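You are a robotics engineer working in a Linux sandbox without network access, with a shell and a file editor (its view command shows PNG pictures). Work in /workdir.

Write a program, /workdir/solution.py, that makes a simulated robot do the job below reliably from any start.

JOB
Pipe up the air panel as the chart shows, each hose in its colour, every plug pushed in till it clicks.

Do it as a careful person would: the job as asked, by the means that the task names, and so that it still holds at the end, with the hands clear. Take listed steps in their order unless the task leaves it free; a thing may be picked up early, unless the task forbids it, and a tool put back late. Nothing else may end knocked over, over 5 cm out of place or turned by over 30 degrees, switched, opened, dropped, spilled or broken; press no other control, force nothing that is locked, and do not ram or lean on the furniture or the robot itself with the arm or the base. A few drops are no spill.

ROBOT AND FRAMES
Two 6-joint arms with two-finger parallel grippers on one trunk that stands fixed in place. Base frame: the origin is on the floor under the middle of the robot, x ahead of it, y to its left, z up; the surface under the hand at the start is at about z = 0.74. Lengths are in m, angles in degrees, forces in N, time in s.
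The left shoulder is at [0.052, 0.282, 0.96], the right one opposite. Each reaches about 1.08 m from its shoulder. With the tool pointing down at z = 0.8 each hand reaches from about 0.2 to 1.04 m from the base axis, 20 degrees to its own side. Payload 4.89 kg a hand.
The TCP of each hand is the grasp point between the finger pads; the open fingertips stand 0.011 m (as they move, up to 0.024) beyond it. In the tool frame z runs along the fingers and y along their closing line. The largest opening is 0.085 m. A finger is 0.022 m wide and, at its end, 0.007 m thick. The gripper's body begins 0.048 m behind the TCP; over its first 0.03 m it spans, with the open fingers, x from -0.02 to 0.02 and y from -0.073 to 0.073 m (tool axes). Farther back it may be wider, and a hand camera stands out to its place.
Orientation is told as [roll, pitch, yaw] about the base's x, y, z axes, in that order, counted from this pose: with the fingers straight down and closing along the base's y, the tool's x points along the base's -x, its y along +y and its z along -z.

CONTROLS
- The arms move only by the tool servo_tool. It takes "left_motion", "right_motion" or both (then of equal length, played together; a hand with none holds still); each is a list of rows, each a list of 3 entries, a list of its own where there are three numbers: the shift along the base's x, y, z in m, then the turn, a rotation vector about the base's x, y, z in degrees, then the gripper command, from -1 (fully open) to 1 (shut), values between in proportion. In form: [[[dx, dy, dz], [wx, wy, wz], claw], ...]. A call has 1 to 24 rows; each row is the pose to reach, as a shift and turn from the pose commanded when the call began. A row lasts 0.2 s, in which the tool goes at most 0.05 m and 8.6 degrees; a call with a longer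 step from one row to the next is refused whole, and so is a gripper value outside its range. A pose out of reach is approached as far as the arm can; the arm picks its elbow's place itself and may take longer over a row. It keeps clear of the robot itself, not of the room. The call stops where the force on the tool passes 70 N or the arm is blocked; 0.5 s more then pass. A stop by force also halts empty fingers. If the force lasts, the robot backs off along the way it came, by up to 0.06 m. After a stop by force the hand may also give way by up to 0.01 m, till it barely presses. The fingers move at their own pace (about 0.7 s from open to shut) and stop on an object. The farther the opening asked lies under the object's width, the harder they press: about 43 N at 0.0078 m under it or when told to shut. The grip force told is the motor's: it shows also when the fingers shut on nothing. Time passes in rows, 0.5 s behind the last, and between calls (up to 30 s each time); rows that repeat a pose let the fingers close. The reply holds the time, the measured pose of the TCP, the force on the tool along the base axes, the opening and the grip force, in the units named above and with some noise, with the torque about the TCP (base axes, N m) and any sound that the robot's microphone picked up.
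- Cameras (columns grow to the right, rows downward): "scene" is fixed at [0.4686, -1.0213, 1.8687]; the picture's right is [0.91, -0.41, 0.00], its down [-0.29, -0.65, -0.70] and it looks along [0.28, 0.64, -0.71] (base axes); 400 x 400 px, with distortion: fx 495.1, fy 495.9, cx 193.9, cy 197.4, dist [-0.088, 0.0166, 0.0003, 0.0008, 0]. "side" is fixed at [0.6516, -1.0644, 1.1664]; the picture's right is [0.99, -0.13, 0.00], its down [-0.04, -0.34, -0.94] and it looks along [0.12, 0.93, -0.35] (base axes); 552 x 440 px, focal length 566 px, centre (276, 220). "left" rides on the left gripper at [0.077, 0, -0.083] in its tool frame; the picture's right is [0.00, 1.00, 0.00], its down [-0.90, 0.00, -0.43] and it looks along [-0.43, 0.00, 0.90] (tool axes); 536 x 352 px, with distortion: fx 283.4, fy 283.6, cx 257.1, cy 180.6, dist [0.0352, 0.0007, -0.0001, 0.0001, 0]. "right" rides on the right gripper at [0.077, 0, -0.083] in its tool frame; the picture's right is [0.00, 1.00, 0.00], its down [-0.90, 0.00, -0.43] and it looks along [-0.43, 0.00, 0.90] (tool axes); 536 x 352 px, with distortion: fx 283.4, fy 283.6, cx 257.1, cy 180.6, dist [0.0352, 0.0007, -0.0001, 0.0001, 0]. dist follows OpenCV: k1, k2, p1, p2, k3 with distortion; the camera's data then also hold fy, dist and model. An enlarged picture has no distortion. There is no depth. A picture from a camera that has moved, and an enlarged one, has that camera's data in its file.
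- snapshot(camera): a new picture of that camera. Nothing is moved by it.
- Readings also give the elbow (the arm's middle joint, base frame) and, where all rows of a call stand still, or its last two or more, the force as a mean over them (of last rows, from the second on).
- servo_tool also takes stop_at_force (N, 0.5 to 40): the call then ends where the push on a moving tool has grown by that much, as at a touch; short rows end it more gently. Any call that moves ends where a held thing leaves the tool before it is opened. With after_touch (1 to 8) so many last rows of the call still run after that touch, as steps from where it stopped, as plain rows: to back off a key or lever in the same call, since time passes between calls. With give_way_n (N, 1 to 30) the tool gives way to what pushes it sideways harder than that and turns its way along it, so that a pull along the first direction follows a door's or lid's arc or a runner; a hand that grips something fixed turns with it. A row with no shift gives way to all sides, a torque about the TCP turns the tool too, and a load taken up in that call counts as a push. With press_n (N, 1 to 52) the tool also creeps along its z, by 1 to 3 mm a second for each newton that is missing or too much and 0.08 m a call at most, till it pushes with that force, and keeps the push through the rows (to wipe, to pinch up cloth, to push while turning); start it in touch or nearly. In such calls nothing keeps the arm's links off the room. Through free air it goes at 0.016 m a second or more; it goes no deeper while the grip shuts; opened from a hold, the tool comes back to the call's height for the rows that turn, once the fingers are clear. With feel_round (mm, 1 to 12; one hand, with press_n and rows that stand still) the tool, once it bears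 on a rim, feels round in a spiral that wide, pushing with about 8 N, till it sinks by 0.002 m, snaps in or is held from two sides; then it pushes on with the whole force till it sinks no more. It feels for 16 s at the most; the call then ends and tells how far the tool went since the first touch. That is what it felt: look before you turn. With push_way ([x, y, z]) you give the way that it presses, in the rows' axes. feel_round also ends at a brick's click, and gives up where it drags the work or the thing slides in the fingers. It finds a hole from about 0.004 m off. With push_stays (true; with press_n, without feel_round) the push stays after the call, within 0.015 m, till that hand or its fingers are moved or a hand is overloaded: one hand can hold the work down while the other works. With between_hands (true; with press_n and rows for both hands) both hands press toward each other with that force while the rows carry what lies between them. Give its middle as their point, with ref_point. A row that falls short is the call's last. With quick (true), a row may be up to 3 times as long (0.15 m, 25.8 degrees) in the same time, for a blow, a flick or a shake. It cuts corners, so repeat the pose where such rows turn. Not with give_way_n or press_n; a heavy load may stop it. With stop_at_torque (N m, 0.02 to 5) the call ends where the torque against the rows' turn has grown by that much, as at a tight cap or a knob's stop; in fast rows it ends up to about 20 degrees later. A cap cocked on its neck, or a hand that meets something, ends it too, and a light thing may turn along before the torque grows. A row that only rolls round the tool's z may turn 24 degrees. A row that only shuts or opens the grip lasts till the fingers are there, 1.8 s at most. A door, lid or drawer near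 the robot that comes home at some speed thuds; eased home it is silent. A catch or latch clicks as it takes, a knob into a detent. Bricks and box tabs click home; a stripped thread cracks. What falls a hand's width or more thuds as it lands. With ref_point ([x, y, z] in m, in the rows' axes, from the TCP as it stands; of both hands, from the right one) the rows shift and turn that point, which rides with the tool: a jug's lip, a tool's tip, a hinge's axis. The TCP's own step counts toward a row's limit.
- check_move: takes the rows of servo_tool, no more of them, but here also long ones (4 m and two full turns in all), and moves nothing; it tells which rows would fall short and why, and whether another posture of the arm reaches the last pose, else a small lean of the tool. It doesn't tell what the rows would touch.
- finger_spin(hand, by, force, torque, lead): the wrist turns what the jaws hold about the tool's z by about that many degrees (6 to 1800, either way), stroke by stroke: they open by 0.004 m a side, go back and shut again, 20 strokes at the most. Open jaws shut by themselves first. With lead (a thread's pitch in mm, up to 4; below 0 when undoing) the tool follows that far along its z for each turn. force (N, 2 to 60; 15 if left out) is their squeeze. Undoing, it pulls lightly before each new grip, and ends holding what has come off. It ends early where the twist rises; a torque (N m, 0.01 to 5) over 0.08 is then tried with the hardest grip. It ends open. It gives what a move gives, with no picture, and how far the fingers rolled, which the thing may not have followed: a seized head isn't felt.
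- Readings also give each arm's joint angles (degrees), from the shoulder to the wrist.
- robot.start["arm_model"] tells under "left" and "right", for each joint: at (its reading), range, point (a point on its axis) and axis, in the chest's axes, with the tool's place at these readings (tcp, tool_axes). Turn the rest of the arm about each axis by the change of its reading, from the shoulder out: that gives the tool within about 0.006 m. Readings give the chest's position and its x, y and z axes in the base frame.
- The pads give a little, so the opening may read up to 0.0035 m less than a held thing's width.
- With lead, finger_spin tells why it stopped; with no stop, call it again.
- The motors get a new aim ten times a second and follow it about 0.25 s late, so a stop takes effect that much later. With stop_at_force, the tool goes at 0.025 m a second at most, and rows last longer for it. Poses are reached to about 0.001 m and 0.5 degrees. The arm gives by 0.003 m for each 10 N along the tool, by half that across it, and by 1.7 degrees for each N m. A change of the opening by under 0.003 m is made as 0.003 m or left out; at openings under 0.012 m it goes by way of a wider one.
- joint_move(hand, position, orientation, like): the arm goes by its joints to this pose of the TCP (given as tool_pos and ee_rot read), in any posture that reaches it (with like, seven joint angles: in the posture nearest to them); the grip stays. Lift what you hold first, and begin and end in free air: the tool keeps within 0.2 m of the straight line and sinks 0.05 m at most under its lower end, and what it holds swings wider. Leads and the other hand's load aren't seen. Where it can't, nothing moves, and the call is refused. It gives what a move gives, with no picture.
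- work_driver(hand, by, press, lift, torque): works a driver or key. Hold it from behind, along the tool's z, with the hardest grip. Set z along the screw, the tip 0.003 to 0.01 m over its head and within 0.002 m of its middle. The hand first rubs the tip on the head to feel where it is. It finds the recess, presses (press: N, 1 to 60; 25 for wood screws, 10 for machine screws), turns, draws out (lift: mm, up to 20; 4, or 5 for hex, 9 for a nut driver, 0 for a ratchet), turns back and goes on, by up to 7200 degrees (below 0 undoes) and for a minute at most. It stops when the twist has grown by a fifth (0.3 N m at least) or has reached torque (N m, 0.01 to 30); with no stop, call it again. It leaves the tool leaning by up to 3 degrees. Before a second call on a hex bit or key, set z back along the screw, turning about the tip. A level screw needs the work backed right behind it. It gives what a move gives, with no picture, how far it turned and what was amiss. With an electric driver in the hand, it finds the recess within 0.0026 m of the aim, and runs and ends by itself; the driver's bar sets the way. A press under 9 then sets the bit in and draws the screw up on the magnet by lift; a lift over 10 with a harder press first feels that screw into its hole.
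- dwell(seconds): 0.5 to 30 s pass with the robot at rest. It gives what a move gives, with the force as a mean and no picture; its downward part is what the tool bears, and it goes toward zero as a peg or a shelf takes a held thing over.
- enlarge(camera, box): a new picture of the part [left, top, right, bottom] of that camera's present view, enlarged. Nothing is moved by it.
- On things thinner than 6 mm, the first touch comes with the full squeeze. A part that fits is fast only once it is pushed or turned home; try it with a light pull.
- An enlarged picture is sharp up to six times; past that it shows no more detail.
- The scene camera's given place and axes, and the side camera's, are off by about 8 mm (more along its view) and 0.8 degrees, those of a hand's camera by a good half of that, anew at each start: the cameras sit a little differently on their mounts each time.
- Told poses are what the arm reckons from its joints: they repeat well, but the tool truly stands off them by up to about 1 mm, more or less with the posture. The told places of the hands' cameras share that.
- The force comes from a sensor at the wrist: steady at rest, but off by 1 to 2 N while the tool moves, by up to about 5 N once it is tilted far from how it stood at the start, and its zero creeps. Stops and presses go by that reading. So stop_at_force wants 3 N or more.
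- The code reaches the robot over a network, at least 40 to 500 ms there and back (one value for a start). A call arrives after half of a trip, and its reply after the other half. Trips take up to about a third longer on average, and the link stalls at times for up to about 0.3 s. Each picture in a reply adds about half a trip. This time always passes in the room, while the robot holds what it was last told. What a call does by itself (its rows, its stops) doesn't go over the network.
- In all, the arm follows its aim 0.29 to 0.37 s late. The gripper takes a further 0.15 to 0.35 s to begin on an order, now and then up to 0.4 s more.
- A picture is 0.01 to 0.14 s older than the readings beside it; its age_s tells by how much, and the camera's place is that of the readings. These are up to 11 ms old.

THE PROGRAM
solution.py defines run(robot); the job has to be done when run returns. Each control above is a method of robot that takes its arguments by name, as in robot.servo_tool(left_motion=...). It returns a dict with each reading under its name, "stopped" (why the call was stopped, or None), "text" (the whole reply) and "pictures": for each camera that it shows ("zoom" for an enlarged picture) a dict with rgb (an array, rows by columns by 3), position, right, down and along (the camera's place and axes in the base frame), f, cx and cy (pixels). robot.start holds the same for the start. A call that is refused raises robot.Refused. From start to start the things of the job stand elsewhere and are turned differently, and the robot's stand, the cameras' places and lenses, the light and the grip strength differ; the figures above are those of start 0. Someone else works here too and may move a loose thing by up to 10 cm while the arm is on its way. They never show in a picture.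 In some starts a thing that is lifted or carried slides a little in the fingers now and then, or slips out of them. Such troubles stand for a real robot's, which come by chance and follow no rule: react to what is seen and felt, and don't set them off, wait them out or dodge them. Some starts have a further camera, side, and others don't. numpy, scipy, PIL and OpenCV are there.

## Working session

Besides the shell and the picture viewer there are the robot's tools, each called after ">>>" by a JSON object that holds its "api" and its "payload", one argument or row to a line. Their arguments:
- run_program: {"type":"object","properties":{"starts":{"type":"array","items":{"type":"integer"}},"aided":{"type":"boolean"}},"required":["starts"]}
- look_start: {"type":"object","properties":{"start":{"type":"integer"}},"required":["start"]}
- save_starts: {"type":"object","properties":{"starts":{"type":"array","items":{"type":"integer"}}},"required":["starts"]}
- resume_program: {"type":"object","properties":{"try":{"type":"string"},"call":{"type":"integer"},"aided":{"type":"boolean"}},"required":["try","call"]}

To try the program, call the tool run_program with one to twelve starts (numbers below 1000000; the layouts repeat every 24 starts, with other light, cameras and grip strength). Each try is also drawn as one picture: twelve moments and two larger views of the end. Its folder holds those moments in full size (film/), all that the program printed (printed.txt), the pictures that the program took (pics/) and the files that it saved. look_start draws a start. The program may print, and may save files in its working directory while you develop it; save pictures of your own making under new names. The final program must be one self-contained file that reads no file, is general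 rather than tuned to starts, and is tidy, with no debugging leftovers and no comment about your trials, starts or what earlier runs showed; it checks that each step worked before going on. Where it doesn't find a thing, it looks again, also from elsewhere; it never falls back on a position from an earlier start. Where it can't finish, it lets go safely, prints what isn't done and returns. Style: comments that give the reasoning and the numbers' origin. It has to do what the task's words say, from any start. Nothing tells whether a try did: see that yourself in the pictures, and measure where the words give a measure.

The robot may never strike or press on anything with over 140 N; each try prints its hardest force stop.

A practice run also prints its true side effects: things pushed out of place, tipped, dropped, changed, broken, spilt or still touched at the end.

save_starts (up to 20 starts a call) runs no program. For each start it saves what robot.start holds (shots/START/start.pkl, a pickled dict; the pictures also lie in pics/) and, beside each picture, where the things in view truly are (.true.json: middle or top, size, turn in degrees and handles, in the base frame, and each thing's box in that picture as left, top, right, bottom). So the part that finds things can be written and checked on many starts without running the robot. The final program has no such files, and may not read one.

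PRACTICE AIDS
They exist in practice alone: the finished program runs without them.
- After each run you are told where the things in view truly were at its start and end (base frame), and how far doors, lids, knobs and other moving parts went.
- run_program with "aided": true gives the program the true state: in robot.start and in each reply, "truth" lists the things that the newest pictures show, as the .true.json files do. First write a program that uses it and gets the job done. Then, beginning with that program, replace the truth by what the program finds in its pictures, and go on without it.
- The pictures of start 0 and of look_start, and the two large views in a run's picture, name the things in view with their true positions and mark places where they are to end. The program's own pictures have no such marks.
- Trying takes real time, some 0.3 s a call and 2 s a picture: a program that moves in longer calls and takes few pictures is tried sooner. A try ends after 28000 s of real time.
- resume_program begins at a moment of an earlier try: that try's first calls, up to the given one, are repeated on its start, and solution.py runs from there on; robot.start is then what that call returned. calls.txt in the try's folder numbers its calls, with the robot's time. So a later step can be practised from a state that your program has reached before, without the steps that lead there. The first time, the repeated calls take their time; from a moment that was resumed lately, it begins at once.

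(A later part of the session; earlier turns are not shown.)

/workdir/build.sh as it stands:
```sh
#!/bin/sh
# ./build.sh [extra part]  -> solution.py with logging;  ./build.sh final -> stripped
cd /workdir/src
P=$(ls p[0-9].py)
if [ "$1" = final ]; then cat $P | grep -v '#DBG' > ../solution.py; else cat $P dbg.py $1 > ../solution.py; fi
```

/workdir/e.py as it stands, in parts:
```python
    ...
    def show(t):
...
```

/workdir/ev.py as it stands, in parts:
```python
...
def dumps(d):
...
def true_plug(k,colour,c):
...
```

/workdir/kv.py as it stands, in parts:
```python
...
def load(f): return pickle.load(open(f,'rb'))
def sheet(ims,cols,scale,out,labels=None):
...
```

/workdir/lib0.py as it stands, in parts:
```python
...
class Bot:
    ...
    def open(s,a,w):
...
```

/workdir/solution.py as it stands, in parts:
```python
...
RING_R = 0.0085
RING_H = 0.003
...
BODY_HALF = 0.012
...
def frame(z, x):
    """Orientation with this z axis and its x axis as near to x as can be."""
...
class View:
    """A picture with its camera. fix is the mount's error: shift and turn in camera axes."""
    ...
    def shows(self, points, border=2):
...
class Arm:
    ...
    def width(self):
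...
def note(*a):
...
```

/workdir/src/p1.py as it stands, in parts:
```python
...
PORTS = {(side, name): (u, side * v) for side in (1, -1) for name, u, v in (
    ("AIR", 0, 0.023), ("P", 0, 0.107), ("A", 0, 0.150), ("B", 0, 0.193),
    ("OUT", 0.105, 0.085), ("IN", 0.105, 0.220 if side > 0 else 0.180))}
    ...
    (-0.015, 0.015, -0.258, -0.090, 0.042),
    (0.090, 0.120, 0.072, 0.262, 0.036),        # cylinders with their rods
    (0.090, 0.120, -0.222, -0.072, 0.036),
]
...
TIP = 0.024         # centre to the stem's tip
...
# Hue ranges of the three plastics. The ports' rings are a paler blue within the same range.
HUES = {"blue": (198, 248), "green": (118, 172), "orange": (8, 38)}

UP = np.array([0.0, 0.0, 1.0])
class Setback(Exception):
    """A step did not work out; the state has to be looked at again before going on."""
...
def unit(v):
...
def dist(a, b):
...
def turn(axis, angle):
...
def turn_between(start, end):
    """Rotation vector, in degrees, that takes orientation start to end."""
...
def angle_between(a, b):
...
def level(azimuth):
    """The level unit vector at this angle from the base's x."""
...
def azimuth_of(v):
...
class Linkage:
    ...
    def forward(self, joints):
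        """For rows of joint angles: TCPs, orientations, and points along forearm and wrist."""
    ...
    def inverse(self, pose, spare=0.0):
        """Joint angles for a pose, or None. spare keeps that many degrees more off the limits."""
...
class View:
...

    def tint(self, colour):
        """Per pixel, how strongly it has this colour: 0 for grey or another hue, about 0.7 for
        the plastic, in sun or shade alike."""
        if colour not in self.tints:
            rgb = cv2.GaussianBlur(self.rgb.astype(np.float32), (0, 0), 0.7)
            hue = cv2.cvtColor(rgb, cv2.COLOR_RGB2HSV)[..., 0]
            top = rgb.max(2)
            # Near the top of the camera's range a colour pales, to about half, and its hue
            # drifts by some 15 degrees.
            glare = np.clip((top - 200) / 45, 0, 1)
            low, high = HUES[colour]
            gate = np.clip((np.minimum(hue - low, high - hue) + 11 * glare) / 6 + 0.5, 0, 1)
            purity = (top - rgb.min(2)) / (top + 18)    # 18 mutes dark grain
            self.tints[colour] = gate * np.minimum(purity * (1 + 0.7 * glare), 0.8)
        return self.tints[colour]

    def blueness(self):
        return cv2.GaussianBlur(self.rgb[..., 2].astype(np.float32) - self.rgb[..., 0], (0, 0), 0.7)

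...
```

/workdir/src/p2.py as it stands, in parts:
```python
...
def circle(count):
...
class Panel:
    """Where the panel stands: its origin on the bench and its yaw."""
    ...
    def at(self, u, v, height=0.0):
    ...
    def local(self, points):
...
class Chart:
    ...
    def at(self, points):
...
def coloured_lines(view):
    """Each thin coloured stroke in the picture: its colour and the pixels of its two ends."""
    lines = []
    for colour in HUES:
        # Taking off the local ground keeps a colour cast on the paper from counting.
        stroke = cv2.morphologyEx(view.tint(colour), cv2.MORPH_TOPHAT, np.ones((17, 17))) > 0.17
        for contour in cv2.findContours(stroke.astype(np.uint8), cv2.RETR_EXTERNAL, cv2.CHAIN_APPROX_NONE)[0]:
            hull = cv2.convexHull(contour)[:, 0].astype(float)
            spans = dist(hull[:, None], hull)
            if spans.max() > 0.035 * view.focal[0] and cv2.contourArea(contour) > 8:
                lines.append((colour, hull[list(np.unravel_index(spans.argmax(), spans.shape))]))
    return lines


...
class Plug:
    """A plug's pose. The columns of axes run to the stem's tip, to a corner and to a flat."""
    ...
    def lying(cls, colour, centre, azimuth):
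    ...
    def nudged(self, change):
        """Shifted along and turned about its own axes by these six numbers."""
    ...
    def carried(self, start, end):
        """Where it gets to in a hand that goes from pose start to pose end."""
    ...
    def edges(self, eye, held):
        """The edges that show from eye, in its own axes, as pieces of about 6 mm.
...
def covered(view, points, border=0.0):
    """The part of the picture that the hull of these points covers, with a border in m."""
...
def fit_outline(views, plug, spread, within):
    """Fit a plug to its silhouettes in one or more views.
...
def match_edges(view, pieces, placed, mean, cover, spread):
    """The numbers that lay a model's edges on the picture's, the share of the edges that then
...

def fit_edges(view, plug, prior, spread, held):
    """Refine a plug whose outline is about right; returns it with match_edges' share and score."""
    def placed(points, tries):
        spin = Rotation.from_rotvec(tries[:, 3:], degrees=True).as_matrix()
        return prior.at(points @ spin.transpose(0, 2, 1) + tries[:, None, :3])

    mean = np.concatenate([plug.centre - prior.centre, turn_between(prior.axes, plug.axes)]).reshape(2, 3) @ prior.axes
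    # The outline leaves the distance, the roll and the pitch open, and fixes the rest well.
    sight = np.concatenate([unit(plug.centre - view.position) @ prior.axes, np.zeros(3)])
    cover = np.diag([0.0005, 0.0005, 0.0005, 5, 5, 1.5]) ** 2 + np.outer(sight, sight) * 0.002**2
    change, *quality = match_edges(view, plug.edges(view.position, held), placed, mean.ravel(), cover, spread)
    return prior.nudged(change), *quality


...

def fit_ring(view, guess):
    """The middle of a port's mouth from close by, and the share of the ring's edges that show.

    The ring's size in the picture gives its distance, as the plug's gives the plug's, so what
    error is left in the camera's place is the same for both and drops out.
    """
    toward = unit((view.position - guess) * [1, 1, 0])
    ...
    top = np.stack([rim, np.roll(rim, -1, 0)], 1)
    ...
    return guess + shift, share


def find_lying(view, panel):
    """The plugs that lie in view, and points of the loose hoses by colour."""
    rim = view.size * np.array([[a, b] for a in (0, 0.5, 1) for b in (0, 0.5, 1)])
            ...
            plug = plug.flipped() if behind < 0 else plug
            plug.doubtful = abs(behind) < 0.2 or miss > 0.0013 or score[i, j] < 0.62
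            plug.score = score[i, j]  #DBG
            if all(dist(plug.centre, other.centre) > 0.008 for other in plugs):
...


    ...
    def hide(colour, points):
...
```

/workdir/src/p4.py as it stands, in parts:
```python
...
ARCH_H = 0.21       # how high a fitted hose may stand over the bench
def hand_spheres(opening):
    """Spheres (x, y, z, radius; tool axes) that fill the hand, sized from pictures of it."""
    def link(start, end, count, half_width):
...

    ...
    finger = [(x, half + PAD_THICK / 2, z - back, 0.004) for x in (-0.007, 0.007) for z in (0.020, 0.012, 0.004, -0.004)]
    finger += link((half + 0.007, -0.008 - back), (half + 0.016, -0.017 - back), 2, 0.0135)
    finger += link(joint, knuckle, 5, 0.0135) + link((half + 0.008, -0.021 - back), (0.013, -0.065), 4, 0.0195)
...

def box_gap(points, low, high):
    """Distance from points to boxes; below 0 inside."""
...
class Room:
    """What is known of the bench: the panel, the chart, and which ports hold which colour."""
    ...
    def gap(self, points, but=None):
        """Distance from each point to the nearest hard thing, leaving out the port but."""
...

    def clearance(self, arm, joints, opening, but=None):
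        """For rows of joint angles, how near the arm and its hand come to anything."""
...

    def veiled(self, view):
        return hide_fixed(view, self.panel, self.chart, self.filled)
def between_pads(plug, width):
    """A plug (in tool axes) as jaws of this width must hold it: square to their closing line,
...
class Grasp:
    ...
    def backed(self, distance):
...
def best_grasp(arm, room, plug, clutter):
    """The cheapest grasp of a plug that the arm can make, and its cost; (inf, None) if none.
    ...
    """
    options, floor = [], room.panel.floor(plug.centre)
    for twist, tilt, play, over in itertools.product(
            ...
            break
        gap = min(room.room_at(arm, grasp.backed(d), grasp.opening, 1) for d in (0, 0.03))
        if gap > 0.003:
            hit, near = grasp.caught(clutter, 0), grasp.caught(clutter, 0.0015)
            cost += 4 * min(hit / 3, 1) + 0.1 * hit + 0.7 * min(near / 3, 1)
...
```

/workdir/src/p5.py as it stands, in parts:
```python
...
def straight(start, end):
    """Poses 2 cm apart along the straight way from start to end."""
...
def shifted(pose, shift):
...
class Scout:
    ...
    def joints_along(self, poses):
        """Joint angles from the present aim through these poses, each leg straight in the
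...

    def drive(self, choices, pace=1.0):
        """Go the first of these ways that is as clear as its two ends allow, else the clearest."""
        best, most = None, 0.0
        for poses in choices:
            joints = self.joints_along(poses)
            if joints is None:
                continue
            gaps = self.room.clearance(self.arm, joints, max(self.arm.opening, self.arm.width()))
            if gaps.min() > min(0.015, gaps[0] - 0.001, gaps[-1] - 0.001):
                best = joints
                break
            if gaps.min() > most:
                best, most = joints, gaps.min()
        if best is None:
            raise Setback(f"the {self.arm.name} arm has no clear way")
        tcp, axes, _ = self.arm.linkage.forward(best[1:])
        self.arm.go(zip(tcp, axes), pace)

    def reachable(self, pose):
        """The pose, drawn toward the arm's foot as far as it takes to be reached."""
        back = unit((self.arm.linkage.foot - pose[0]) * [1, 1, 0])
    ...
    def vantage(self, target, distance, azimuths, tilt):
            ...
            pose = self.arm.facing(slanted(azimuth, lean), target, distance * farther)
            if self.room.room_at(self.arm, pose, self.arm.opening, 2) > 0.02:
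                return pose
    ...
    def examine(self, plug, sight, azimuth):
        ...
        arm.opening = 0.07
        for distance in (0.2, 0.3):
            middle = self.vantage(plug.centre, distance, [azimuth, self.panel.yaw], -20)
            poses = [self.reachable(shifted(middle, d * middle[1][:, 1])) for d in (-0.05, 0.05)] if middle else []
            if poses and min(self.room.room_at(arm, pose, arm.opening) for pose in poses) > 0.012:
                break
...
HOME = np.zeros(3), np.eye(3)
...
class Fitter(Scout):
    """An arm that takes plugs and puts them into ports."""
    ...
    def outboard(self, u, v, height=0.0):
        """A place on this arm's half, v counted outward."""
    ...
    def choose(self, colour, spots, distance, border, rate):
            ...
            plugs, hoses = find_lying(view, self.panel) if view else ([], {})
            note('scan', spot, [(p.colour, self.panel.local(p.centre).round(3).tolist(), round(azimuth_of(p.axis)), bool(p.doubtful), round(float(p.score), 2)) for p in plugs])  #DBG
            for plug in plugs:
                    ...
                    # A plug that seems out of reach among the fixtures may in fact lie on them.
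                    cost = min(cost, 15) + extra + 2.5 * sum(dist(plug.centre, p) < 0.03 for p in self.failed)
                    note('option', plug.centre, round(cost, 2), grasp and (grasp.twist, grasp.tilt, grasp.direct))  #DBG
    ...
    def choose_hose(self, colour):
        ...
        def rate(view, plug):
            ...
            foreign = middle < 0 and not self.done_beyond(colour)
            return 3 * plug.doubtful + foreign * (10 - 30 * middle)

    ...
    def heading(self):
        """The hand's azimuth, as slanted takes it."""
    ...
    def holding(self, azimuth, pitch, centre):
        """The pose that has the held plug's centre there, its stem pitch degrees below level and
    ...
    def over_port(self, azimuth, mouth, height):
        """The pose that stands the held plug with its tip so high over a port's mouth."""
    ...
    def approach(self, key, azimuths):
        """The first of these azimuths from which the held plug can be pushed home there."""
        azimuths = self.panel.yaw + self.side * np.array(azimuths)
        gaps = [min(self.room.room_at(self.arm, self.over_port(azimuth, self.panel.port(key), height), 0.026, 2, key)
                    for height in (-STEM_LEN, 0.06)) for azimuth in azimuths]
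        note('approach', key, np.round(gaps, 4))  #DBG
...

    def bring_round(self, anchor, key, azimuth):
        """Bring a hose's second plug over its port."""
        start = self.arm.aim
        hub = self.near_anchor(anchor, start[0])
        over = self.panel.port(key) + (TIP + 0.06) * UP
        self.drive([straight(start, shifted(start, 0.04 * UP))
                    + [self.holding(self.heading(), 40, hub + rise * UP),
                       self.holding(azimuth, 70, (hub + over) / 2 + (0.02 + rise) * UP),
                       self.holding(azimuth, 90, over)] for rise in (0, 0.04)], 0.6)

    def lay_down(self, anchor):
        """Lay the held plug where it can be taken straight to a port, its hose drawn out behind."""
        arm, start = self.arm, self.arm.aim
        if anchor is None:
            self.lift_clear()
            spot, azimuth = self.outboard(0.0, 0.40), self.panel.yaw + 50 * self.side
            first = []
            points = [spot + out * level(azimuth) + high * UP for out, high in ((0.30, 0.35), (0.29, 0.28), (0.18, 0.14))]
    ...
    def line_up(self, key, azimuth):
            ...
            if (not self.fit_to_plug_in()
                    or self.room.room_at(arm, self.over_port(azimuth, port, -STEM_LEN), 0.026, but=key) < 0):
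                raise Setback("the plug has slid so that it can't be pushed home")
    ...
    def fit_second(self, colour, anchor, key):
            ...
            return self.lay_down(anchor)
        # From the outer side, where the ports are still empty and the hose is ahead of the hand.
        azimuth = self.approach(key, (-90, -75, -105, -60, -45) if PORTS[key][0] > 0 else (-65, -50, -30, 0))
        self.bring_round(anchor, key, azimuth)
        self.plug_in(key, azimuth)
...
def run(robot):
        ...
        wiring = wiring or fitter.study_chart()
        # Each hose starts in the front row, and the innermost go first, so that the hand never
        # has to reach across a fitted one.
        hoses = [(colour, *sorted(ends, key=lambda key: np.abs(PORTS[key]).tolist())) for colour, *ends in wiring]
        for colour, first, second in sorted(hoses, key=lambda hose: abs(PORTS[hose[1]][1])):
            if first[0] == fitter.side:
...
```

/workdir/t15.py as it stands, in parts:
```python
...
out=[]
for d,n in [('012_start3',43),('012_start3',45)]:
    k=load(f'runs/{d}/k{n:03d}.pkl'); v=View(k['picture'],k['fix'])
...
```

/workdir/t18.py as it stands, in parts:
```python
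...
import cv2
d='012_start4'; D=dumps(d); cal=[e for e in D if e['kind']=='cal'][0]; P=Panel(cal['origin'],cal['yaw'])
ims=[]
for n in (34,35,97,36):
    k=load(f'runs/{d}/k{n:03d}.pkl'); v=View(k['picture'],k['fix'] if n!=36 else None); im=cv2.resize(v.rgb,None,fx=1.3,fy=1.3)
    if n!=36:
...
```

View /workdir/tmp/m.png

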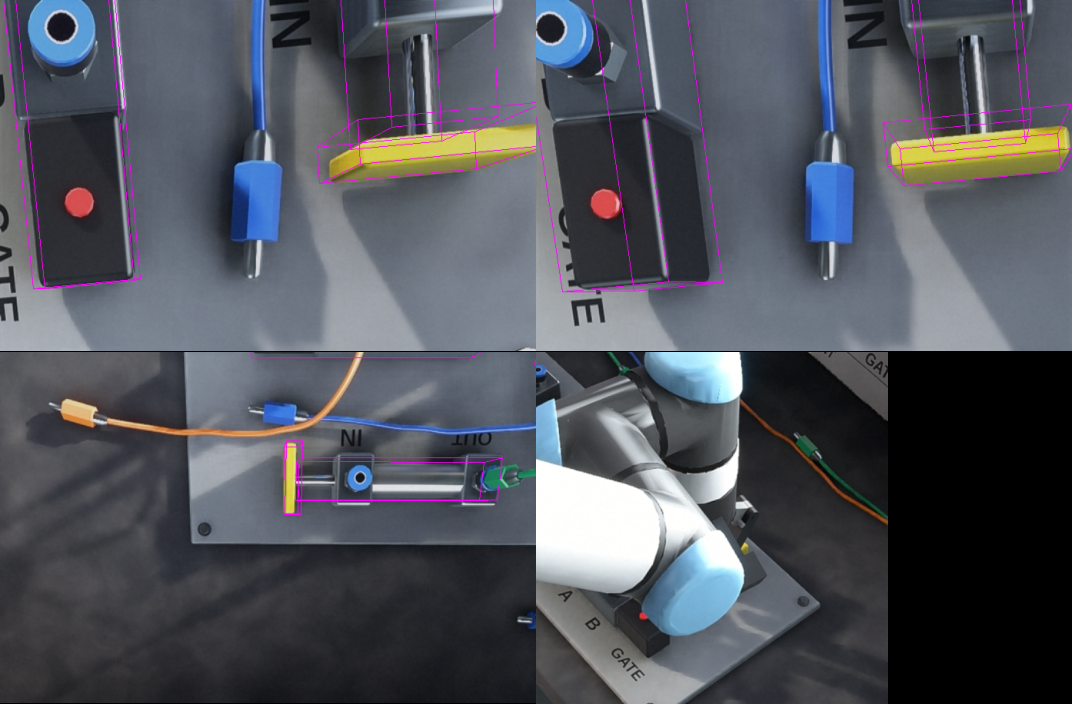

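```bash
cd /workdir; cat > edit.py <<'E'
def sub(f,old,new,count=1):
    s=open('src/'+f).read()
    assert s.count(old)>=1,(f,old)
    assert count!=1 or s.count(old)==1,('many',f,old)
    open('src/'+f,'w').write(s.replace(old,new))
def between(f,a,b,new):
    s=open('src/'+f).read(); i=s.index(a); j=s.index(b,i) if b else len(s)
    open('src/'+f,'w').write(s[:i]+new+s[j:])
E
python - <<'E'
from edit import *
sub('p4.py',"link((half + 0.007, -0.008 - back), (half + 0.016, -0.017 - back), 2, 0.0135)","link((half + 0.0075, -back), (half + 0.016, -0.017 - back), 3, 0.0135)")
sub('p1.py',"(0.090, 0.120, 0.072, 0.262, 0.036), ","(0.087, 0.123, 0.070, 0.262, 0.036), ")
sub('p1.py',"(0.090, 0.120, -0.222, -0.072, 0.036)","(0.087, 0.123, -0.222, -0.070, 0.036)")
sub('p1.py','"green": (118, 172)','"green": (118, 184)')
between('p1.py',"    def tint(self, colour):","    def blueness",'''    def tint(self, colour, allow_glare=True):
        """Per pixel, how strongly it has this colour: 0 for grey or another hue, about 0.7 for
        the plastic, in sun or shade alike."""
        if (colour, allow_glare) not in self.tints:
            rgb = cv2.GaussianBlur(self.rgb.astype(np.float32), (0, 0), 0.7)
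            hue = cv2.cvtColor(rgb, cv2.COLOR_RGB2HSV)[..., 0]
            top = rgb.max(2)
            # Near the top of the camera's range a colour pales to about half, and its hue
            # drifts by some 10 degrees.
            glare = np.clip((top - 200) / 45, 0, 1) * allow_glare
            low, high = HUES[colour]
            gate = np.clip((np.minimum(hue - low, high - hue) + 11 * glare) / 6 + 0.5, 0, 1)
            purity = (top - rgb.min(2)) / (top + 18)    # 18 mutes dark grain
            self.tints[colour, allow_glare] = gate * np.minimum(purity * (1 + 0.7 * glare), 0.8)
        return self.tints[colour, allow_glare]

''')
sub('p2.py',"cv2.morphologyEx(view.tint(colour), cv2.MORPH_TOPHAT, np.ones((17, 17))) > 0.17","cv2.morphologyEx(view.tint(colour, allow_glare=False), cv2.MORPH_TOPHAT, np.ones((17, 17))) > 0.17")
between('p2.py',"def fit_edges(","def fit_ring(",'''def fit_edges(view, plug, prior, spread, held, slack=0.0005):
    """Refine a plug that is right to about slack across the line of sight; returns it with
    match_edges' share and score."""
    def placed(points, tries):
        spin = Rotation.from_rotvec(tries[:, 3:], degrees=True).as_matrix()
        return prior.at(points @ spin.transpose(0, 2, 1) + tries[:, None, :3])

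    mean = np.concatenate([plug.centre - prior.centre, turn_between(prior.axes, plug.axes)]).reshape(2, 3) @ prior.axes
    # An outline leaves the distance, the roll and the pitch open, and fixes the rest well.
    sight = np.concatenate([unit(plug.centre - view.position) @ prior.axes, np.zeros(3)])
    cover = np.diag([slack, slack, slack, 5, 5, 1.5]) ** 2 + np.outer(sight, sight) * 0.002**2
    change, *quality = match_edges(view, plug.edges(view.position, held), placed, mean.ravel(), cover, spread)
    return prior.nudged(change), *quality


def fit_held(view, prior):
    """The plug between the pads, near prior, and the share of its edges that show.

    It may have slid or swung in the pads' plane, so the search starts from its outline at
    several pitches. In deep shade the outline may be lost, so it starts from prior as well.
    """
    spread = np.array([0.005, 0.002, 0.003, 8, 10, 1.5])
    closing = unit(view.axes[:, 0])
    fits = [fit_edges(view, prior, prior, spread, True, 0.001)]
    for swings in ((0, 11, -11), (24, -24, 38, -38)):
        for swing in swings:
            first = Plug(prior.colour, prior.centre, turn(closing, swing) @ prior.axes)
            outline, miss = fit_outline([view], first, spread * [1, 1, 1, 0.1, 0.1, 0.5], 0.010)
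            if miss < np.inf:
                fits.append(fit_edges(view, outline, prior, spread, True))
        plug, share, _ = max(fits, key=lambda fit: fit[2])
        if share > 0.65 and angle_between(plug.axis, prior.axis) < 14:
            break
    return plug, share


''')
sub('p2.py','''            plug.doubtful = abs(behind) < 0.2 or miss > 0.0013 or score[i, j] < 0.62
''','''            # A plug in plain view scores over 0.9, a bend of hose near the camera up to 0.7.
            plug.doubt = 20 * max(0.85 - score[i, j], 0) + 2 * (abs(behind) < 0.2 or miss > 0.0013)
''')
sub('p2.py','''    """The plugs that lie in view, and points of the loose hoses by colour."""''','''    """The plugs that lie in view, each with its doubt (0 to 9), and points of the loose hoses
    by colour."""''')
sub('p5.py',"bool(p.doubtful), round(float(p.score), 2))","round(float(p.doubt), 1), round(float(p.score), 2))")
sub('p5.py',"return 3 * plug.doubtful + foreign * (10 - 30 * middle)","return foreign * (10 - 30 * middle)")
sub('p5.py',"cost = min(cost, 15) + extra + 2.5 * sum(dist(plug.centre, p) < 0.03 for p in self.failed)",
 "cost = min(cost, 15) + plug.doubt + extra\n                    cost += (2.5 + plug.doubt) * sum(dist(plug.centre, p) < 0.03 for p in self.failed)")

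between('p4.py',"    def clearance(","    def veiled",'''    def arch_gap(self, points):
        """Distance from each point to the space that the fitted hoses may take up.

        An arch leans by up to 0.045, and one that stands on the front row alone may sag back as
        far as the second row. The hand may brush one, but must not get in under it and lift.
        """
        gaps = [np.ones(points.shape[:-1])]
        for a, b in itertools.combinations(self.filled, 2):
            if a[0] == b[0] and self.filled[a] == self.filled[b]:
                low, high = np.sort([PORTS[a], PORTS[b]], axis=0) + [[-0.03, -0.045], [0.045, 0.045]]
                gaps.append(box_gap(self.panel.local(points), np.append(low, -1),
                                    np.array([max(high[0], 0.11), high[1], ARCH_H])))
        return np.min(gaps, axis=0)

    def clearance(self, arm, joints, opening, but=None):
        """For rows of joint angles, how near the arm and its hand come to anything hard, and how
        near to the fitted hoses."""
        tcp, axes, limb = arm.linkage.forward(joints)
        spheres = hand_spheres(opening)
        centres = np.concatenate([tcp[:, None] + spheres[:, :3] @ axes.transpose(0, 2, 1), limb], 1)
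        radii = np.append(spheres[:, 3], [0.05] * limb.shape[1])
        return (self.gap(centres, but) - radii).min(1), (self.arch_gap(centres) - radii).min(1)

    def room_at(self, arm, pose, opening, spare=0.0, but=None):
        """The two clearances at a pose; -1 if the arm can't get there."""
        joints = arm.linkage.inverse(pose, spare)
        return -np.ones(2) if joints is None else np.ravel(self.clearance(arm, joints, opening, but))

''')
sub('p4.py','''    options, floor = [], room.panel.floor(plug.centre)''','''    # The fingertips come down a little behind the middle, which may be on the plate's edge.
    options, floor = [], room.panel.floor([plug.centre, plug.centre - 0.008 * plug.axis]).max()''')
sub('p4.py','''        gap = min(room.room_at(arm, grasp.backed(d), grasp.opening, 1) for d in (0, 0.03))
        if gap > 0.003:
''','''        gap, arch_gap = np.min([room.room_at(arm, grasp.backed(d), grasp.opening, 1) for d in (0, 0.03)], axis=0)
        if gap > 0.003:
            cost += 100 * max(-arch_gap, 0)
''')
between('p5.py',"    def drive(","    def reachable",'''    def drive(self, choices, pace=1.0):
        """Go the first of these ways that is as clear as its two ends allow, else the clearest."""
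        best, least = None, np.inf
        for poses in choices:
            joints = self.joints_along(poses)
            if joints is None:
                continue
            hard, soft = self.room.clearance(self.arm, joints, max(self.arm.opening, self.arm.width()))
            lack = [max(min(0.016, gaps[0], gaps[-1]) - 0.001 - gaps.min(), 0) for gaps in (hard, soft)]
            if (hard.min() > 0 or not lack[0]) and 10 * lack[0] + lack[1] < least:
                best, least = joints, 10 * lack[0] + lack[1]
            if least < 0.005:
                break
        if best is None:
            raise Setback(f"the {self.arm.name} arm has no clear way")
        if least >= 0.005: note('TIGHT way', least)  #DBG
        tcp, axes, _ = self.arm.linkage.forward(best[1:])
        self.arm.go(zip(tcp, axes), pace)

''')
sub('p5.py',"if self.room.room_at(self.arm, pose, self.arm.opening, 2) > 0.02:","if np.all(self.room.room_at(self.arm, pose, self.arm.opening, 2) > [0.02, 0]):")
sub('p5.py',"if poses and min(self.room.room_at(arm, pose, arm.opening) for pose in poses) > 0.012:","if poses and all(np.all(self.room.room_at(arm, pose, arm.opening) > [0.012, 0]) for pose in poses):")
sub('p5.py',"        for distance in (0.2, 0.3):\n            middle","        for distance in (0.2, 0.28, 0.36):\n            middle")
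sub('p5.py',"self.over_port(azimuth, self.panel.port(key), height), 0.026, 2, key)\n","self.over_port(azimuth, self.panel.port(key), height), 0.026, 2, key)[0]\n")
sub('p5.py',"0.026, but=key) < 0)","0.026, but=key)[0] < 0)")
between('p5.py',"    def bring_round(","    def lay_down(",'''    def bring_round(self, anchor, key, azimuth):
        """Bring a hose's second plug over its port, on an arc round the first so that the hose
        keeps a wide bend. A half turn goes by the front, where the hose stays ahead of the hand."""
        start, foot, port = self.arm.aim, self.panel.port(anchor), self.panel.port(key)
        bearing = azimuth_of(start[0] - foot)
        sweep = self.side * ((self.side * (azimuth_of(port - foot) - bearing) + 150) % 360 - 150)
        swing = (azimuth - self.heading() + 180) % 360 - 180

        def along(t, rise):
            radius, height = np.interp(t, (0, 1), (0.16, dist(port, foot))), 0.12 + rise if t < 1 else TIP + 0.06
            return self.holding(azimuth - (1 - t) * swing, np.interp(t, (0, 0.6), (40, 90)),
                                foot + radius * level(bearing + t * sweep) + height * UP)

        self.drive([straight(start, shifted(start, 0.04 * UP)) + [self.reachable(along(t, rise)) for t in np.linspace(0, 1, 5)]
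                    for rise in (0, 0.04)], 0.6)

''')
sub('p5.py','''        # From the outer side, where the ports are still empty and the hose is ahead of the hand.
        azimuth = self.approach(key, (-90, -75, -105, -60, -45) if PORTS[key][0] > 0 else (-65, -50, -30, 0))
''','''        # The second row is served from the outer side, where it is still free; the first from the front.
        azimuth = self.approach(key, (-90, -75, -105, -60, -45) if PORTS[key][0] > 0 else (20, 0, 35, -20, -40))
''')
sub('p5.py','''        # Each hose starts in the front row, and the innermost go first, so that the hand never
        # has to reach across a fitted one.
        hoses = [(colour, *sorted(ends, key=lambda key: np.abs(PORTS[key]).tolist())) for colour, *ends in wiring]
''','''        # A hose starts at its outermost port in the front row, so that its other end can be laid
        # beside the panel. The innermost go first: the hand then never reaches across a fitted one.
        hoses = [(colour, *sorted(ends, key=lambda key: (PORTS[key][0], -abs(PORTS[key][1]))))
                 for colour, *ends in wiring]
''')
E
./build.sh; grep -n "room_at\|clearance(" src/*.py; cat > t19.py <<'E'
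from ev import *
import solution,time
solution.note=lambda *a:print(*a)
class Fake:
    def __init__(s,n): s.start=pickle.load(open(f'shots/{n}/start.pkl','rb'))
for ox,oy in [(.665,0),(.665,-.15),(.715,0),(.715,-.15)]:
  room=Room(); room.panel=Panel([ox,oy,.74],0)
  for name in('right','left'):
    arm=Arm(Fake(0),name); f=Fitter(arm,room); f.panel=room.panel; s=f.side
    def go(way,pace=1):
        way=list(way); arm.aim=way[-1]
    arm.go=go
    arm.pose=lambda:arm.aim; arm.width=lambda:.0147
    for col,a,b in [('blue','P','AIR'),('green','A','OUT'),('orange','B','IN')]:
        pl_=Plug.lying(col,f.outboard(.047,abs(PORTS[1,a][1])+.21,.0065),105*s)
        t=time.time(); c,g=best_grasp(arm,room,pl_,np.zeros((0,3))); print(ox,oy,name,col,round(c,2),g.twist,g.tilt,round(time.time()-t,2))
        f.held=between_pads(pl_.carried(g.pose,HOME),.015); arm.opening=0
        f.approach((s,a),(0,-20,20,-40,-60)); room.filled[s,a]=col
        az=f.approach((s,b),(-90, -75, -105, -60, -45) if PORTS[s,b][0] > 0 else (20, 0, 35, -20, -40))
        arm.aim=shifted(g.pose,.02*UP); t=time.time(); f.bring_round((s,a),(s,b),az); room.filled[s,b]=col
E
python t19.py
```

```text
src/p4.py:82:    def clearance(self, arm, joints, opening, but=None):
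src/p4.py:91:    def room_at(self, arm, pose, opening, spare=0.0, but=None):
src/p4.py:94:        return -np.ones(2) if joints is None else np.ravel(self.clearance(arm, joints, opening, but))
src/p4.py:184:        gap, arch_gap = np.min([room.room_at(arm, grasp.backed(d), grasp.opening, 1) for d in (0, 0.03)], axis=0)
src/p5.py:42:            hard, soft = self.room.clearance(self.arm, joints, max(self.arm.opening, self.arm.width()))
src/p5.py:83:            if np.all(self.room.room_at(self.arm, pose, self.arm.opening, 2) > [0.02, 0]):
src/p5.py:169:            if poses and all(np.all(self.room.room_at(arm, pose, arm.opening) > [0.012, 0]) for pose in poses):
src/p5.py:366:        gaps = [min(self.room.room_at(self.arm, self.over_port(azimuth, self.panel.port(key), height), 0.026, 2, key)[0]
src/p5.py:454:                    or self.room.room_at(arm, self.over_port(azimuth, port, -STEM_LEN), 0.026, but=key)[0] < 0):
0.665 0 right blue 0.0 0 -45 0.05
approach (-1, 'P') [0.0143 0.0117 0.0147 0.0085 0.0099]
approach (-1, 'AIR') [0.0143 0.0203 0.0115 0.0203 0.0102]
0.665 0 right green 0.55 0 -40 0.04
approach (-1, 'A') [0.0108 0.0122 0.0008 0.0118 0.0125]
approach (-1, 'OUT') [ 0.0126  0.0146  0.0146  0.0116 -0.0014]
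0.665 0 right orange 0.55 0 -40 0.04
approach (-1, 'B') [0.0108 0.0139 0.0008 0.0139 0.0139]
approach (-1, 'IN') [0.0199 0.0199 0.0199 0.0199 0.0171]
0.665 0 left blue 0.3 0 -40 0.04
approach (1, 'P') [0.0139 0.0116 0.0142 0.0088 0.0093]
approach (1, 'AIR') [ 0.0057  0.0166 -0.0034  0.0199  0.0076]
0.665 0 left green 0.55 0 -40 0.04
approach (1, 'A') [0.0108 0.0122 0.0008 0.0118 0.0125]
approach (1, 'OUT') [-0.0011  0.0134  0.0134  0.0116 -0.0014]
0.665 0 left orange 0.55 0 -40 0.04
approach (1, 'B') [0.0108 0.0139 0.0008 0.0139 0.0139]
approach (1, 'IN') [0.0199 0.0199 0.0199 0.0199 0.0199]
0.665 -0.15 right blue 0.0 0 -45 0.03
approach (-1, 'P') [0.0143 0.0117 0.0147 0.0085 0.0099]
approach (-1, 'AIR') [0.0143 0.0203 0.0115 0.0203 0.0102]
0.665 -0.15 right green 0.7 -10 -40 0.04
approach (-1, 'A') [0.0108 0.0122 0.0008 0.0118 0.0125]
approach (-1, 'OUT') [ 0.0126  0.0146  0.0146  0.0116 -0.0014]
0.665 -0.15 right orange 0.72 0 -33 0.04
approach (-1, 'B') [0.0116 0.0137 0.0017 0.0137 0.0137]
approach (-1, 'IN') [0.0197 0.0197 0.0197 0.0196 0.0078]
0.665 -0.15 left blue 0.3 0 -40 0.03
approach (1, 'P') [0.0139 0.0116 0.0142 0.0088 0.0093]
approach (1, 'AIR') [ 0.0057  0.0166 -0.0034  0.0199  0.0076]
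0.665 -0.15 left green 0.55 0 -40 0.04
approach (1, 'A') [0.0108 0.0122 0.0008 0.0118 0.0125]
approach (1, 'OUT') [-0.0011  0.0134  0.0134  0.0116 -0.0014]
0.665 -0.15 left orange 0.55 0 -40 0.04
approach (1, 'B') [0.0108 0.0139 0.0008 0.0139 0.0139]
approach (1, 'IN') [0.0199 0.0199 0.0199 0.0199 0.0199]
0.715 0 right blue 0.0 0 -45 0.03
approach (-1, 'P') [0.0143 0.0117 0.0147 0.0085 0.0099]
approach (-1, 'AIR') [0.0143 0.0203 0.0115 0.0203 0.0102]
0.715 0 right green 0.55 0 -40 0.04
approach (-1, 'A') [0.0108 0.0122 0.0008 0.0118 0.0125]
approach (-1, 'OUT') [ 0.0126  0.0146  0.0146  0.0116 -0.0014]
0.715 0 right orange 0.55 0 -40 0.04
approach (-1, 'B') [0.0108 0.0139 0.0008 0.0139 0.0139]
approach (-1, 'IN') [0.0199 0.0199 0.0199 0.0199 0.0171]
0.715 0 left blue 0.3 0 -40 0.03
approach (1, 'P') [0.0139 0.0116 0.0142 0.0088 0.0093]
approach (1, 'AIR') [ 0.0057  0.0166 -0.0034  0.0199  0.0076]
0.715 0 left green 0.55 0 -40 0.04
approach (1, 'A') [0.0108 0.0122 0.0008 0.0118 0.0125]
approach (1, 'OUT') [-0.0011  0.0134  0.0134  0.0116 -0.0014]
0.715 0 left orange 0.55 0 -40 0.04
approach (1, 'B') [0.0108 0.0139 0.0008 0.0139 0.0139]
approach (1, 'IN') [0.0199 0.0199 0.0199 0.0199 0.0199]
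0.715 -0.15 right blue 0.0 0 -45 0.03
approach (-1, 'P') [0.0143 0.0117 0.0147 0.0085 0.0099]
approach (-1, 'AIR') [0.0143 0.0203 0.0115 0.0203 0.0102]
0.715 -0.15 right green 0.7 -10 -40 0.05
approach (-1, 'A') [0.0108 0.0122 0.0008 0.0118 0.0125]
approach (-1, 'OUT') [ 0.0126  0.0146  0.0146  0.0116 -0.0014]
0.715 -0.15 right orange 0.72 0 -33 0.04
approach (-1, 'B') [0.0116 0.0137 0.0017 0.0137 0.0137]
approach (-1, 'IN') [0.0197 0.0197 0.0197 0.0196 0.0078]
0.715 -0.15 left blue 0.3 0 -40 0.03
approach (1, 'P') [0.0139 0.0116 0.0142 0.0088 0.0093]
approach (1, 'AIR') [ 0.0057  0.0166 -0.0034  0.0199  0.0076]
0.715 -0.15 left green 0.55 0 -40 0.04
approach (1, 'A') [0.0108 0.0122 0.0008 0.0118 0.0125]
approach (1, 'OUT') [-0.0011  0.0134  0.0134  0.0116 -0.0014]
0.715 -0.15 left orange 0.55 0 -40 0.04
approach (1, 'B') [0.0108 0.0139 0.0008 0.0139 0.0139]
approach (1, 'IN') [0.0199 0.0199 0.0199 0.0199 0.0199]
```

```bash
cd /workdir; python - <<'E'
from edit import *
sub('p4.py',"cost += 100 * max(-arch_gap, 0)","cost += 100 * max(-0.025 - arch_gap, 0)")
E
./build.sh; python t19.py | head -18; cat > t20.py <<'E'
from ev import *
import solution,time
for d,n in [('012_start3',43),('012_start3',45),('012_start4',221),('012_start4',29)]:
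    D=[e for e in dumps(d) if e['kind']=='measure']; i=[e['n'] for e in D].index(n)
    k=load(f'runs/{d}/k{n:03d}.pkl'); j=i-1 if n!=45 else i-2
    k0=load(f"runs/{d}/k{D[j]['n']:03d}.pkl")
    pr=between_pads(Plug(*D[j]['plug']).carried(k0['pose'],HOME),k['width']).carried(HOME,k['pose'])
    v=View(k['picture'],k['fix']); t=time.time(); p,sh=fit_held(v,pr); c=p.centre+.006*p.axis; T=true_plug(k,p.colour,c)
    print(d,n,sh,(c-T['centre'])*1000,angle_between(p.axis,-UP),T['tilt'],time.time()-t)
E
python t20.py
```

```text
0.665 0 right blue 0.0 0 -45 0.03
approach (-1, 'P') [0.0143 0.0117 0.0147 0.0085 0.0099]
approach (-1, 'AIR') [0.0143 0.0203 0.0115 0.0203 0.0102]
0.665 0 right green 0.0 0 -45 0.03
approach (-1, 'A') [0.0102 0.0122 0.0004 0.0121 0.0136]
approach (-1, 'OUT') [0.0203 0.0203 0.0203 0.0203 0.0058]
0.665 0 right orange 0.0 0 -45 0.03
approach (-1, 'B') [0.0102 0.0143 0.0004 0.0143 0.0143]
approach (-1, 'IN') [0.0203 0.0203 0.0203 0.0203 0.0203]
0.665 0 left blue 0.3 0 -40 0.03
approach (1, 'P') [0.0139 0.0116 0.0142 0.0088 0.0093]
approach (1, 'AIR') [ 0.0057  0.0166 -0.0034  0.0199  0.0076]
0.665 0 left green 0.0 0 -45 0.03
approach (1, 'A') [0.0102 0.0122 0.0004 0.0121 0.0136]
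approach (1, 'OUT') [0.0112 0.0203 0.0203 0.0203 0.0058]
0.665 0 left orange 0.0 0 -45 0.04
approach (1, 'B') [0.0102 0.0143 0.0004 0.0143 0.0143]
approach (1, 'IN') [0.0203 0.0203 0.0203 0.0203 0.0203]
012_start3 43 0.9310344827586207 [-1.8411 -0.6754 -0.5568] 0.6123792943073685 0 3.0399277210235596
012_start3 45 0.9655172413793104 [-0.6409 -0.938  -0.6856] 14.552469635144611 14 2.8708384037017822
012_start4 221 0.8695652173913043 [-0.3673 -1.3292  0.0295] 7.169227170565625 8 2.4002232551574707
012_start4 29 0.5217391304347826 [-6.1307 -2.6171 15.1775] 68.73526238115052 90 0.6696369647979736
```

```bash
cd /workdir; python - <<'E'
from edit import *
sub('p2.py','''            break
    return plug, share


def fit_ring(''','''            break
    # Shut fingers with nothing between them have enough straight edges to pass for half a plug.
    coloured = np.sum(view.tint(plug.colour) * covered(view, plug.at(plug.CORNERS)))
    return plug, share * (coloured > 0.12 * np.sum(covered(view, plug.at(plug.CORNERS))))


def fit_ring(''')
E
./build.sh; python t20.py; python - <<'E'
from kv import *
import glob
for f in sorted(glob.glob('runs/01[12]*/k*.pkl')):
    k=load(f)
    if k['tag'].startswith('inspect') or k['tag']=='seated':
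        s=[(t['name'],t['centre'],t['tilt']) for t in k['truth'] or [] if 'plug' in t['name'] and .8005<t['centre'][2]<.815]
        if s: print(f,k['tag'],s)
E
```

```text
012_start3 43 0.9310344827586207 [-1.8411 -0.6754 -0.5568] 0.6123792943073685 0 2.8926587104797363
012_start3 45 0.9655172413793104 [-0.6409 -0.938  -0.6856] 14.552469635144611 14 2.9582183361053467
012_start4 221 0.8695652173913043 [-0.3673 -1.3292  0.0295] 7.169227170565625 8 2.3222005367279053
012_start4 29 0.0 [-6.1307 -2.6171 15.1775] 68.73526238115052 90 0.6759018898010254
runs/011_start0/k027.pkl seated [('blue plug', [0.665, -0.124, 0.802], 2)]
runs/011_start0/k034.pkl seated [('blue plug', [0.665, -0.124, 0.802], 2)]
runs/011_start0/k045.pkl seated [('blue plug', [0.665, -0.124, 0.802], 2)]
runs/011_start0/k051.pkl seated [('blue plug', [0.665, -0.124, 0.802], 2)]
runs/011_start0/k056.pkl seated [('blue plug', [0.665, -0.124, 0.802], 2)]
runs/011_start0/k075.pkl seated [('blue plug', [0.665, -0.123, 0.802], 1)]
runs/011_start0/k085.pkl seated [('blue plug', [0.665, -0.123, 0.802], 1)]
runs/011_start0/k092.pkl seated [('blue plug', [0.665, -0.123, 0.802], 1)]
runs/011_start0/k097.pkl seated [('blue plug', [0.665, -0.123, 0.802], 1)]
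runs/011_start0/k104.pkl seated [('blue plug', [0.665, -0.123, 0.802], 1)]
runs/011_start0/k109.pkl seated [('blue plug', [0.665, -0.123, 0.802], 1)]
runs/011_start2/k027.pkl seated [('blue plug', [0.665, -0.073, 0.803], 2)]
runs/011_start2/k033.pkl seated [('blue plug', [0.665, -0.073, 0.803], 2)]
runs/011_start2/k038.pkl seated [('blue plug', [0.665, -0.073, 0.803], 2)]
runs/011_start2/k044.pkl seated [('blue plug', [0.665, -0.073, 0.803], 2)]
runs/011_start2/k049.pkl seated [('blue plug', [0.665, -0.073, 0.803], 2)]
runs/011_start2/k149.pkl seated [('blue plug', [0.665, -0.073, 0.803], 2)]
runs/011_start2/k154.pkl seated [('blue plug', [0.665, -0.073, 0.803], 2)]
runs/011_start2/k160.pkl seated [('blue plug', [0.665, -0.073, 0.803], 2)]
runs/011_start2/k165.pkl seated [('blue plug', [0.665, -0.073, 0.803], 2)]
runs/012_start1/k144.pkl seated [('green plug', [0.715, -0.2, 0.801], 2)]
runs/012_start1/k151.pkl seated [('green plug', [0.715, -0.2, 0.801], 2)]
runs/012_start1/k160.pkl seated [('green plug', [0.715, -0.2, 0.801], 2)]
runs/012_start1/k167.pkl seated [('green plug', [0.715, -0.2, 0.801], 2)]
runs/012_start1/k168.pkl inspect (1, 'AIR') [('green plug', [0.715, -0.2, 0.801], 2)]
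runs/012_start1/k169.pkl inspect (1, 'P') [('green plug', [0.715, -0.2, 0.801], 2)]
runs/012_start1/k170.pkl inspect (1, 'A') [('green plug', [0.715, -0.2, 0.801], 2)]
runs/012_start1/k171.pkl inspect (1, 'B') [('green plug', [0.715, -0.2, 0.801], 2)]
runs/012_start1/k172.pkl inspect (1, 'OUT') [('green plug', [0.715, -0.2, 0.801], 2)]
runs/012_start1/k173.pkl inspect (1, 'IN') [('green plug', [0.715, -0.2, 0.801], 2)]
```

```bash
cd /workdir; python - <<'E'
from edit import *
between('p2.py',"def fit_ring(","def find_lying(",'''def ring_edges(view, mouth):
    """The edges of a port's ring that show, from the middle of its mouth: those on the camera's
    side, and those that a plug in it would hide."""
    toward = unit((view.position - mouth) * [1, 1, 0])
    rim = circle(16) @ np.stack([toward, np.cross(UP, toward), UP]) * RING_R / np.cos(np.pi / 16) ** 0.67
    top = np.stack([rim, np.roll(rim, -1, 0)], 1)
    near = top.mean(1) @ toward > 0.3 * RING_R
    flanks = [sign * RING_R * np.cross(UP, toward) - np.outer(span, UP)
              for sign in (1, -1) for span in ((0.0003, RING_H / 2), (RING_H / 2, RING_H - 0.0003))]
    return np.concatenate([top[near], top[near] - UP * RING_H, flanks]), top[~near]


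def fit_ring(view, guess):
    """The middle of a port's mouth from close by, and the share of the ring's edges that show.

    The ring's size in the picture gives its distance, as the plug's gives the plug's, so what
    error is left in the camera's place is the same for both and drops out.
    """
    shift, share, _ = match_edges(view, np.concatenate(ring_edges(view, guess)),
                                  lambda points, tries: guess + points + tries[:, None],
                                  np.zeros(3), np.eye(3) * 0.0012**2, np.full(3, 0.0012))
    return guess + shift, share


def fit_seated(view, mouth, colour):
    """A plug that stands in a port: how far its body is off the ring, and the share of the
    edges that show. Ring and plug are fitted as one, so the camera's error drops out."""
    def placed(points, tries):
        # The numbers are the shift of both, then the plug's lift and its roll.
        spin = Rotation.from_rotvec(np.radians(tries[:, [4]]) * UP).as_matrix()
        moved = points @ spin.transpose(0, 2, 1) + tries[:, None, [3]] * UP
        return mouth + tries[:, None, :3] + np.where(points[:, [2]] > 1e-6, moved, points)

    fits = []
    for roll, lift in itertools.product((0, 20, 40), (0, 0.003)):
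        plug = Plug(colour, (BODY_HALF + 1e-5) * UP, frame(level(roll), -UP))
        pieces = plug.at(plug.edges(view.position - mouth, held=False))
        pieces = np.concatenate([pieces[pieces[:, :, 2].min(1) > 0], ring_edges(view, mouth)[0]])
        numbers, share, score = match_edges(view, pieces, placed, np.array([0, 0, 0, lift, 0]),
                                            np.diag([0.0008, 0.0008, 0.0008, 0.001, 7]) ** 2,
                                            np.array([0.001, 0.001, 0.001, 0.004, 15]))
        fits.append((score / len(pieces), numbers[3], share))
    return max(fits)[1:]


''')
E
./build.sh; cat > t21.py <<'E'
from ev import *
import solution,time
ims=[];lab=[]
def one(d,n,key):
    D=dumps(d); k=load(f'runs/{d}/k{n:03d}.pkl'); cal=[e for e in D if e['kind']=='cal' and e['arm']==k['arm']][0]; P=Panel(cal['origin'],cal['yaw'])
    v=View(k['picture'],k['fix']); m=P.port(key); col={'AIR':'blue','P':'blue','A':'green','OUT':'green'}.get(key[1],'orange')
    if not v.shows(m+np.outer([-.003,.034],UP)).all(): return
    T=true_plug(k,col,m); z=T['centre'][2] if T and dist(T['centre'],m)<.02 else None
    t=time.time(); lift,sh=fit_seated(v,m,col)
    print(d,n,key,round(lift*1000,1),round(sh,2),z,round(time.time()-t,1),flush=True)
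    if abs(lift)>.0008 or sh<.5: ims.append(v.rgb); lab.append(f'{d} {n} {key} {lift*1000:.1f} {sh:.2f}')
for d in sys.argv[1:]:
    for f in sorted(glob.glob(f'runs/{d}/k*.pkl')):
        k=load(f)
        if k['tag'].startswith('inspect ('): one(d,int(f[-7:-4]),eval(k['tag'][8:]))
for d,ns in [('011_start0',(27,75,85)),('011_start2',(27,33,149))]:
    for n in ns: one(d,n,(-1,'AIR'))
sheet(ims[:16],4,.66,'tmp/m.png',lab)
E
python t21.py 012_start0 012_start2 012_start3 012_start4 012_start5
```

```text
012_start0 99 (-1, 'AIR') 0.2 0.79 0.8 6.8
012_start0 100 (-1, 'P') -0.4 0.57 0.8 6.3
012_start0 101 (-1, 'A') 0.1 0.72 0.8 6.3
012_start0 102 (-1, 'B') -0.4 0.51 None 6.5
012_start0 103 (-1, 'OUT') -1.1 0.51 0.8 6.4
012_start0 104 (-1, 'IN') -0.1 0.43 None 6.4
012_start0 155 (1, 'AIR') -0.1 0.56 0.8 8.1
012_start0 156 (1, 'P') 1.3 0.62 0.8 6.4
012_start0 157 (1, 'A') -0.0 0.67 0.8 7.2
012_start0 158 (1, 'B') 1.0 0.7 0.8 5.4
012_start0 159 (1, 'OUT') -0.4 0.51 0.8 5.7
012_start0 160 (1, 'IN') 0.2 0.68 0.8 4.5
012_start2 60 (-1, 'AIR') 0.3 0.57 0.8 4.8
012_start2 61 (-1, 'P') 0.1 0.81 0.8 4.5
012_start2 62 (-1, 'A') 0.3 0.74 0.8 5.0
012_start2 63 (-1, 'B') 1.0 0.7 None 4.7
012_start2 64 (-1, 'OUT') 0.3 0.53 0.8 5.2
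012_start2 65 (-1, 'IN') 1.1 0.47 None 4.9
012_start2 126 (1, 'AIR') 1.0 0.77 0.8 5.2
012_start2 127 (1, 'P') 0.0 0.72 0.8 4.9
012_start2 128 (1, 'A') 0.7 0.77 0.8 5.2
012_start2 129 (1, 'B') 0.3 0.77 0.8 5.0
012_start2 130 (1, 'OUT') -0.3 0.65 0.8 5.0
012_start2 131 (1, 'IN') -0.1 0.62 0.8 5.4
012_start3 78 (-1, 'AIR') 0.2 0.73 0.8 7.3
012_start3 79 (-1, 'P') 0.3 0.76 0.8 6.0
012_start3 80 (-1, 'A') 0.4 0.81 0.8 7.1
012_start3 81 (-1, 'B') -0.7 0.51 None 7.4
012_start3 82 (-1, 'OUT') -0.1 0.65 0.8 6.8
012_start3 83 (-1, 'IN') -0.2 0.56 None 6.8
012_start3 135 (1, 'AIR') 0.1 0.76 0.8 7.3
012_start3 136 (1, 'P') 0.3 0.84 0.8 6.3
012_start3 137 (1, 'A') 0.5 0.68 0.8 6.4
012_start3 138 (1, 'B') 0.4 0.81 0.8 6.3
012_start3 139 (1, 'OUT') 0.3 0.63 0.8 7.7
012_start3 140 (1, 'IN') 0.4 0.67 0.8 7.4
012_start4 160 (-1, 'AIR') 0.9 0.54 0.8 6.4
012_start4 161 (-1, 'P') -1.9 0.41 None 5.9
012_start4 162 (-1, 'A') 0.5 0.51 0.8 7.2
012_start4 163 (-1, 'B') -0.3 0.56 None 6.4
012_start4 164 (-1, 'OUT') 0.0 0.77 0.8 7.2
012_start4 165 (-1, 'IN') -1.6 0.51 None 6.9
012_start4 238 (1, 'AIR') 0.8 0.65 0.8 7.8
012_start4 239 (1, 'P') 1.5 0.62 0.8 6.4
012_start4 240 (1, 'A') 0.8 0.74 0.8 6.4
012_start4 241 (1, 'B') -0.3 0.76 0.8 5.4
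012_start4 242 (1, 'OUT') -0.2 0.79 0.8 7.2
012_start4 243 (1, 'IN') -0.1 0.65 0.8 6.7
012_start5 147 (-1, 'AIR') 0.4 0.89 0.8 6.6
012_start5 148 (-1, 'P') -2.5 0.38 None 6.0
012_start5 149 (-1, 'A') 0.3 0.81 0.8 6.8
012_start5 150 (-1, 'B') 0.7 0.89 None 6.2
012_start5 151 (-1, 'OUT') 1.1 0.62 0.8 7.1
012_start5 152 (-1, 'IN') -1.7 0.49 None 6.7
012_start5 213 (1, 'AIR') 0.8 0.81 0.8 7.3
012_start5 214 (1, 'P') 1.5 0.76 0.8 7.7
012_start5 215 (1, 'A') 1.1 0.81 0.8 6.7
012_start5 216 (1, 'B') 0.5 0.84 0.8 6.1
012_start5 217 (1, 'OUT') 0.4 0.57 0.8 6.1
012_start5 218 (1, 'IN') 0.4 0.86 0.8 6.2
011_start0 27 (-1, 'AIR') 0.2 0.53 0.802 7.4
011_start0 75 (-1, 'AIR') 2.2 0.58 0.802 6.1
011_start0 85 (-1, 'AIR') 2.5 0.56 0.802 7.3
011_start2 27 (-1, 'AIR') -0.4 0.54 0.803 6.9
```

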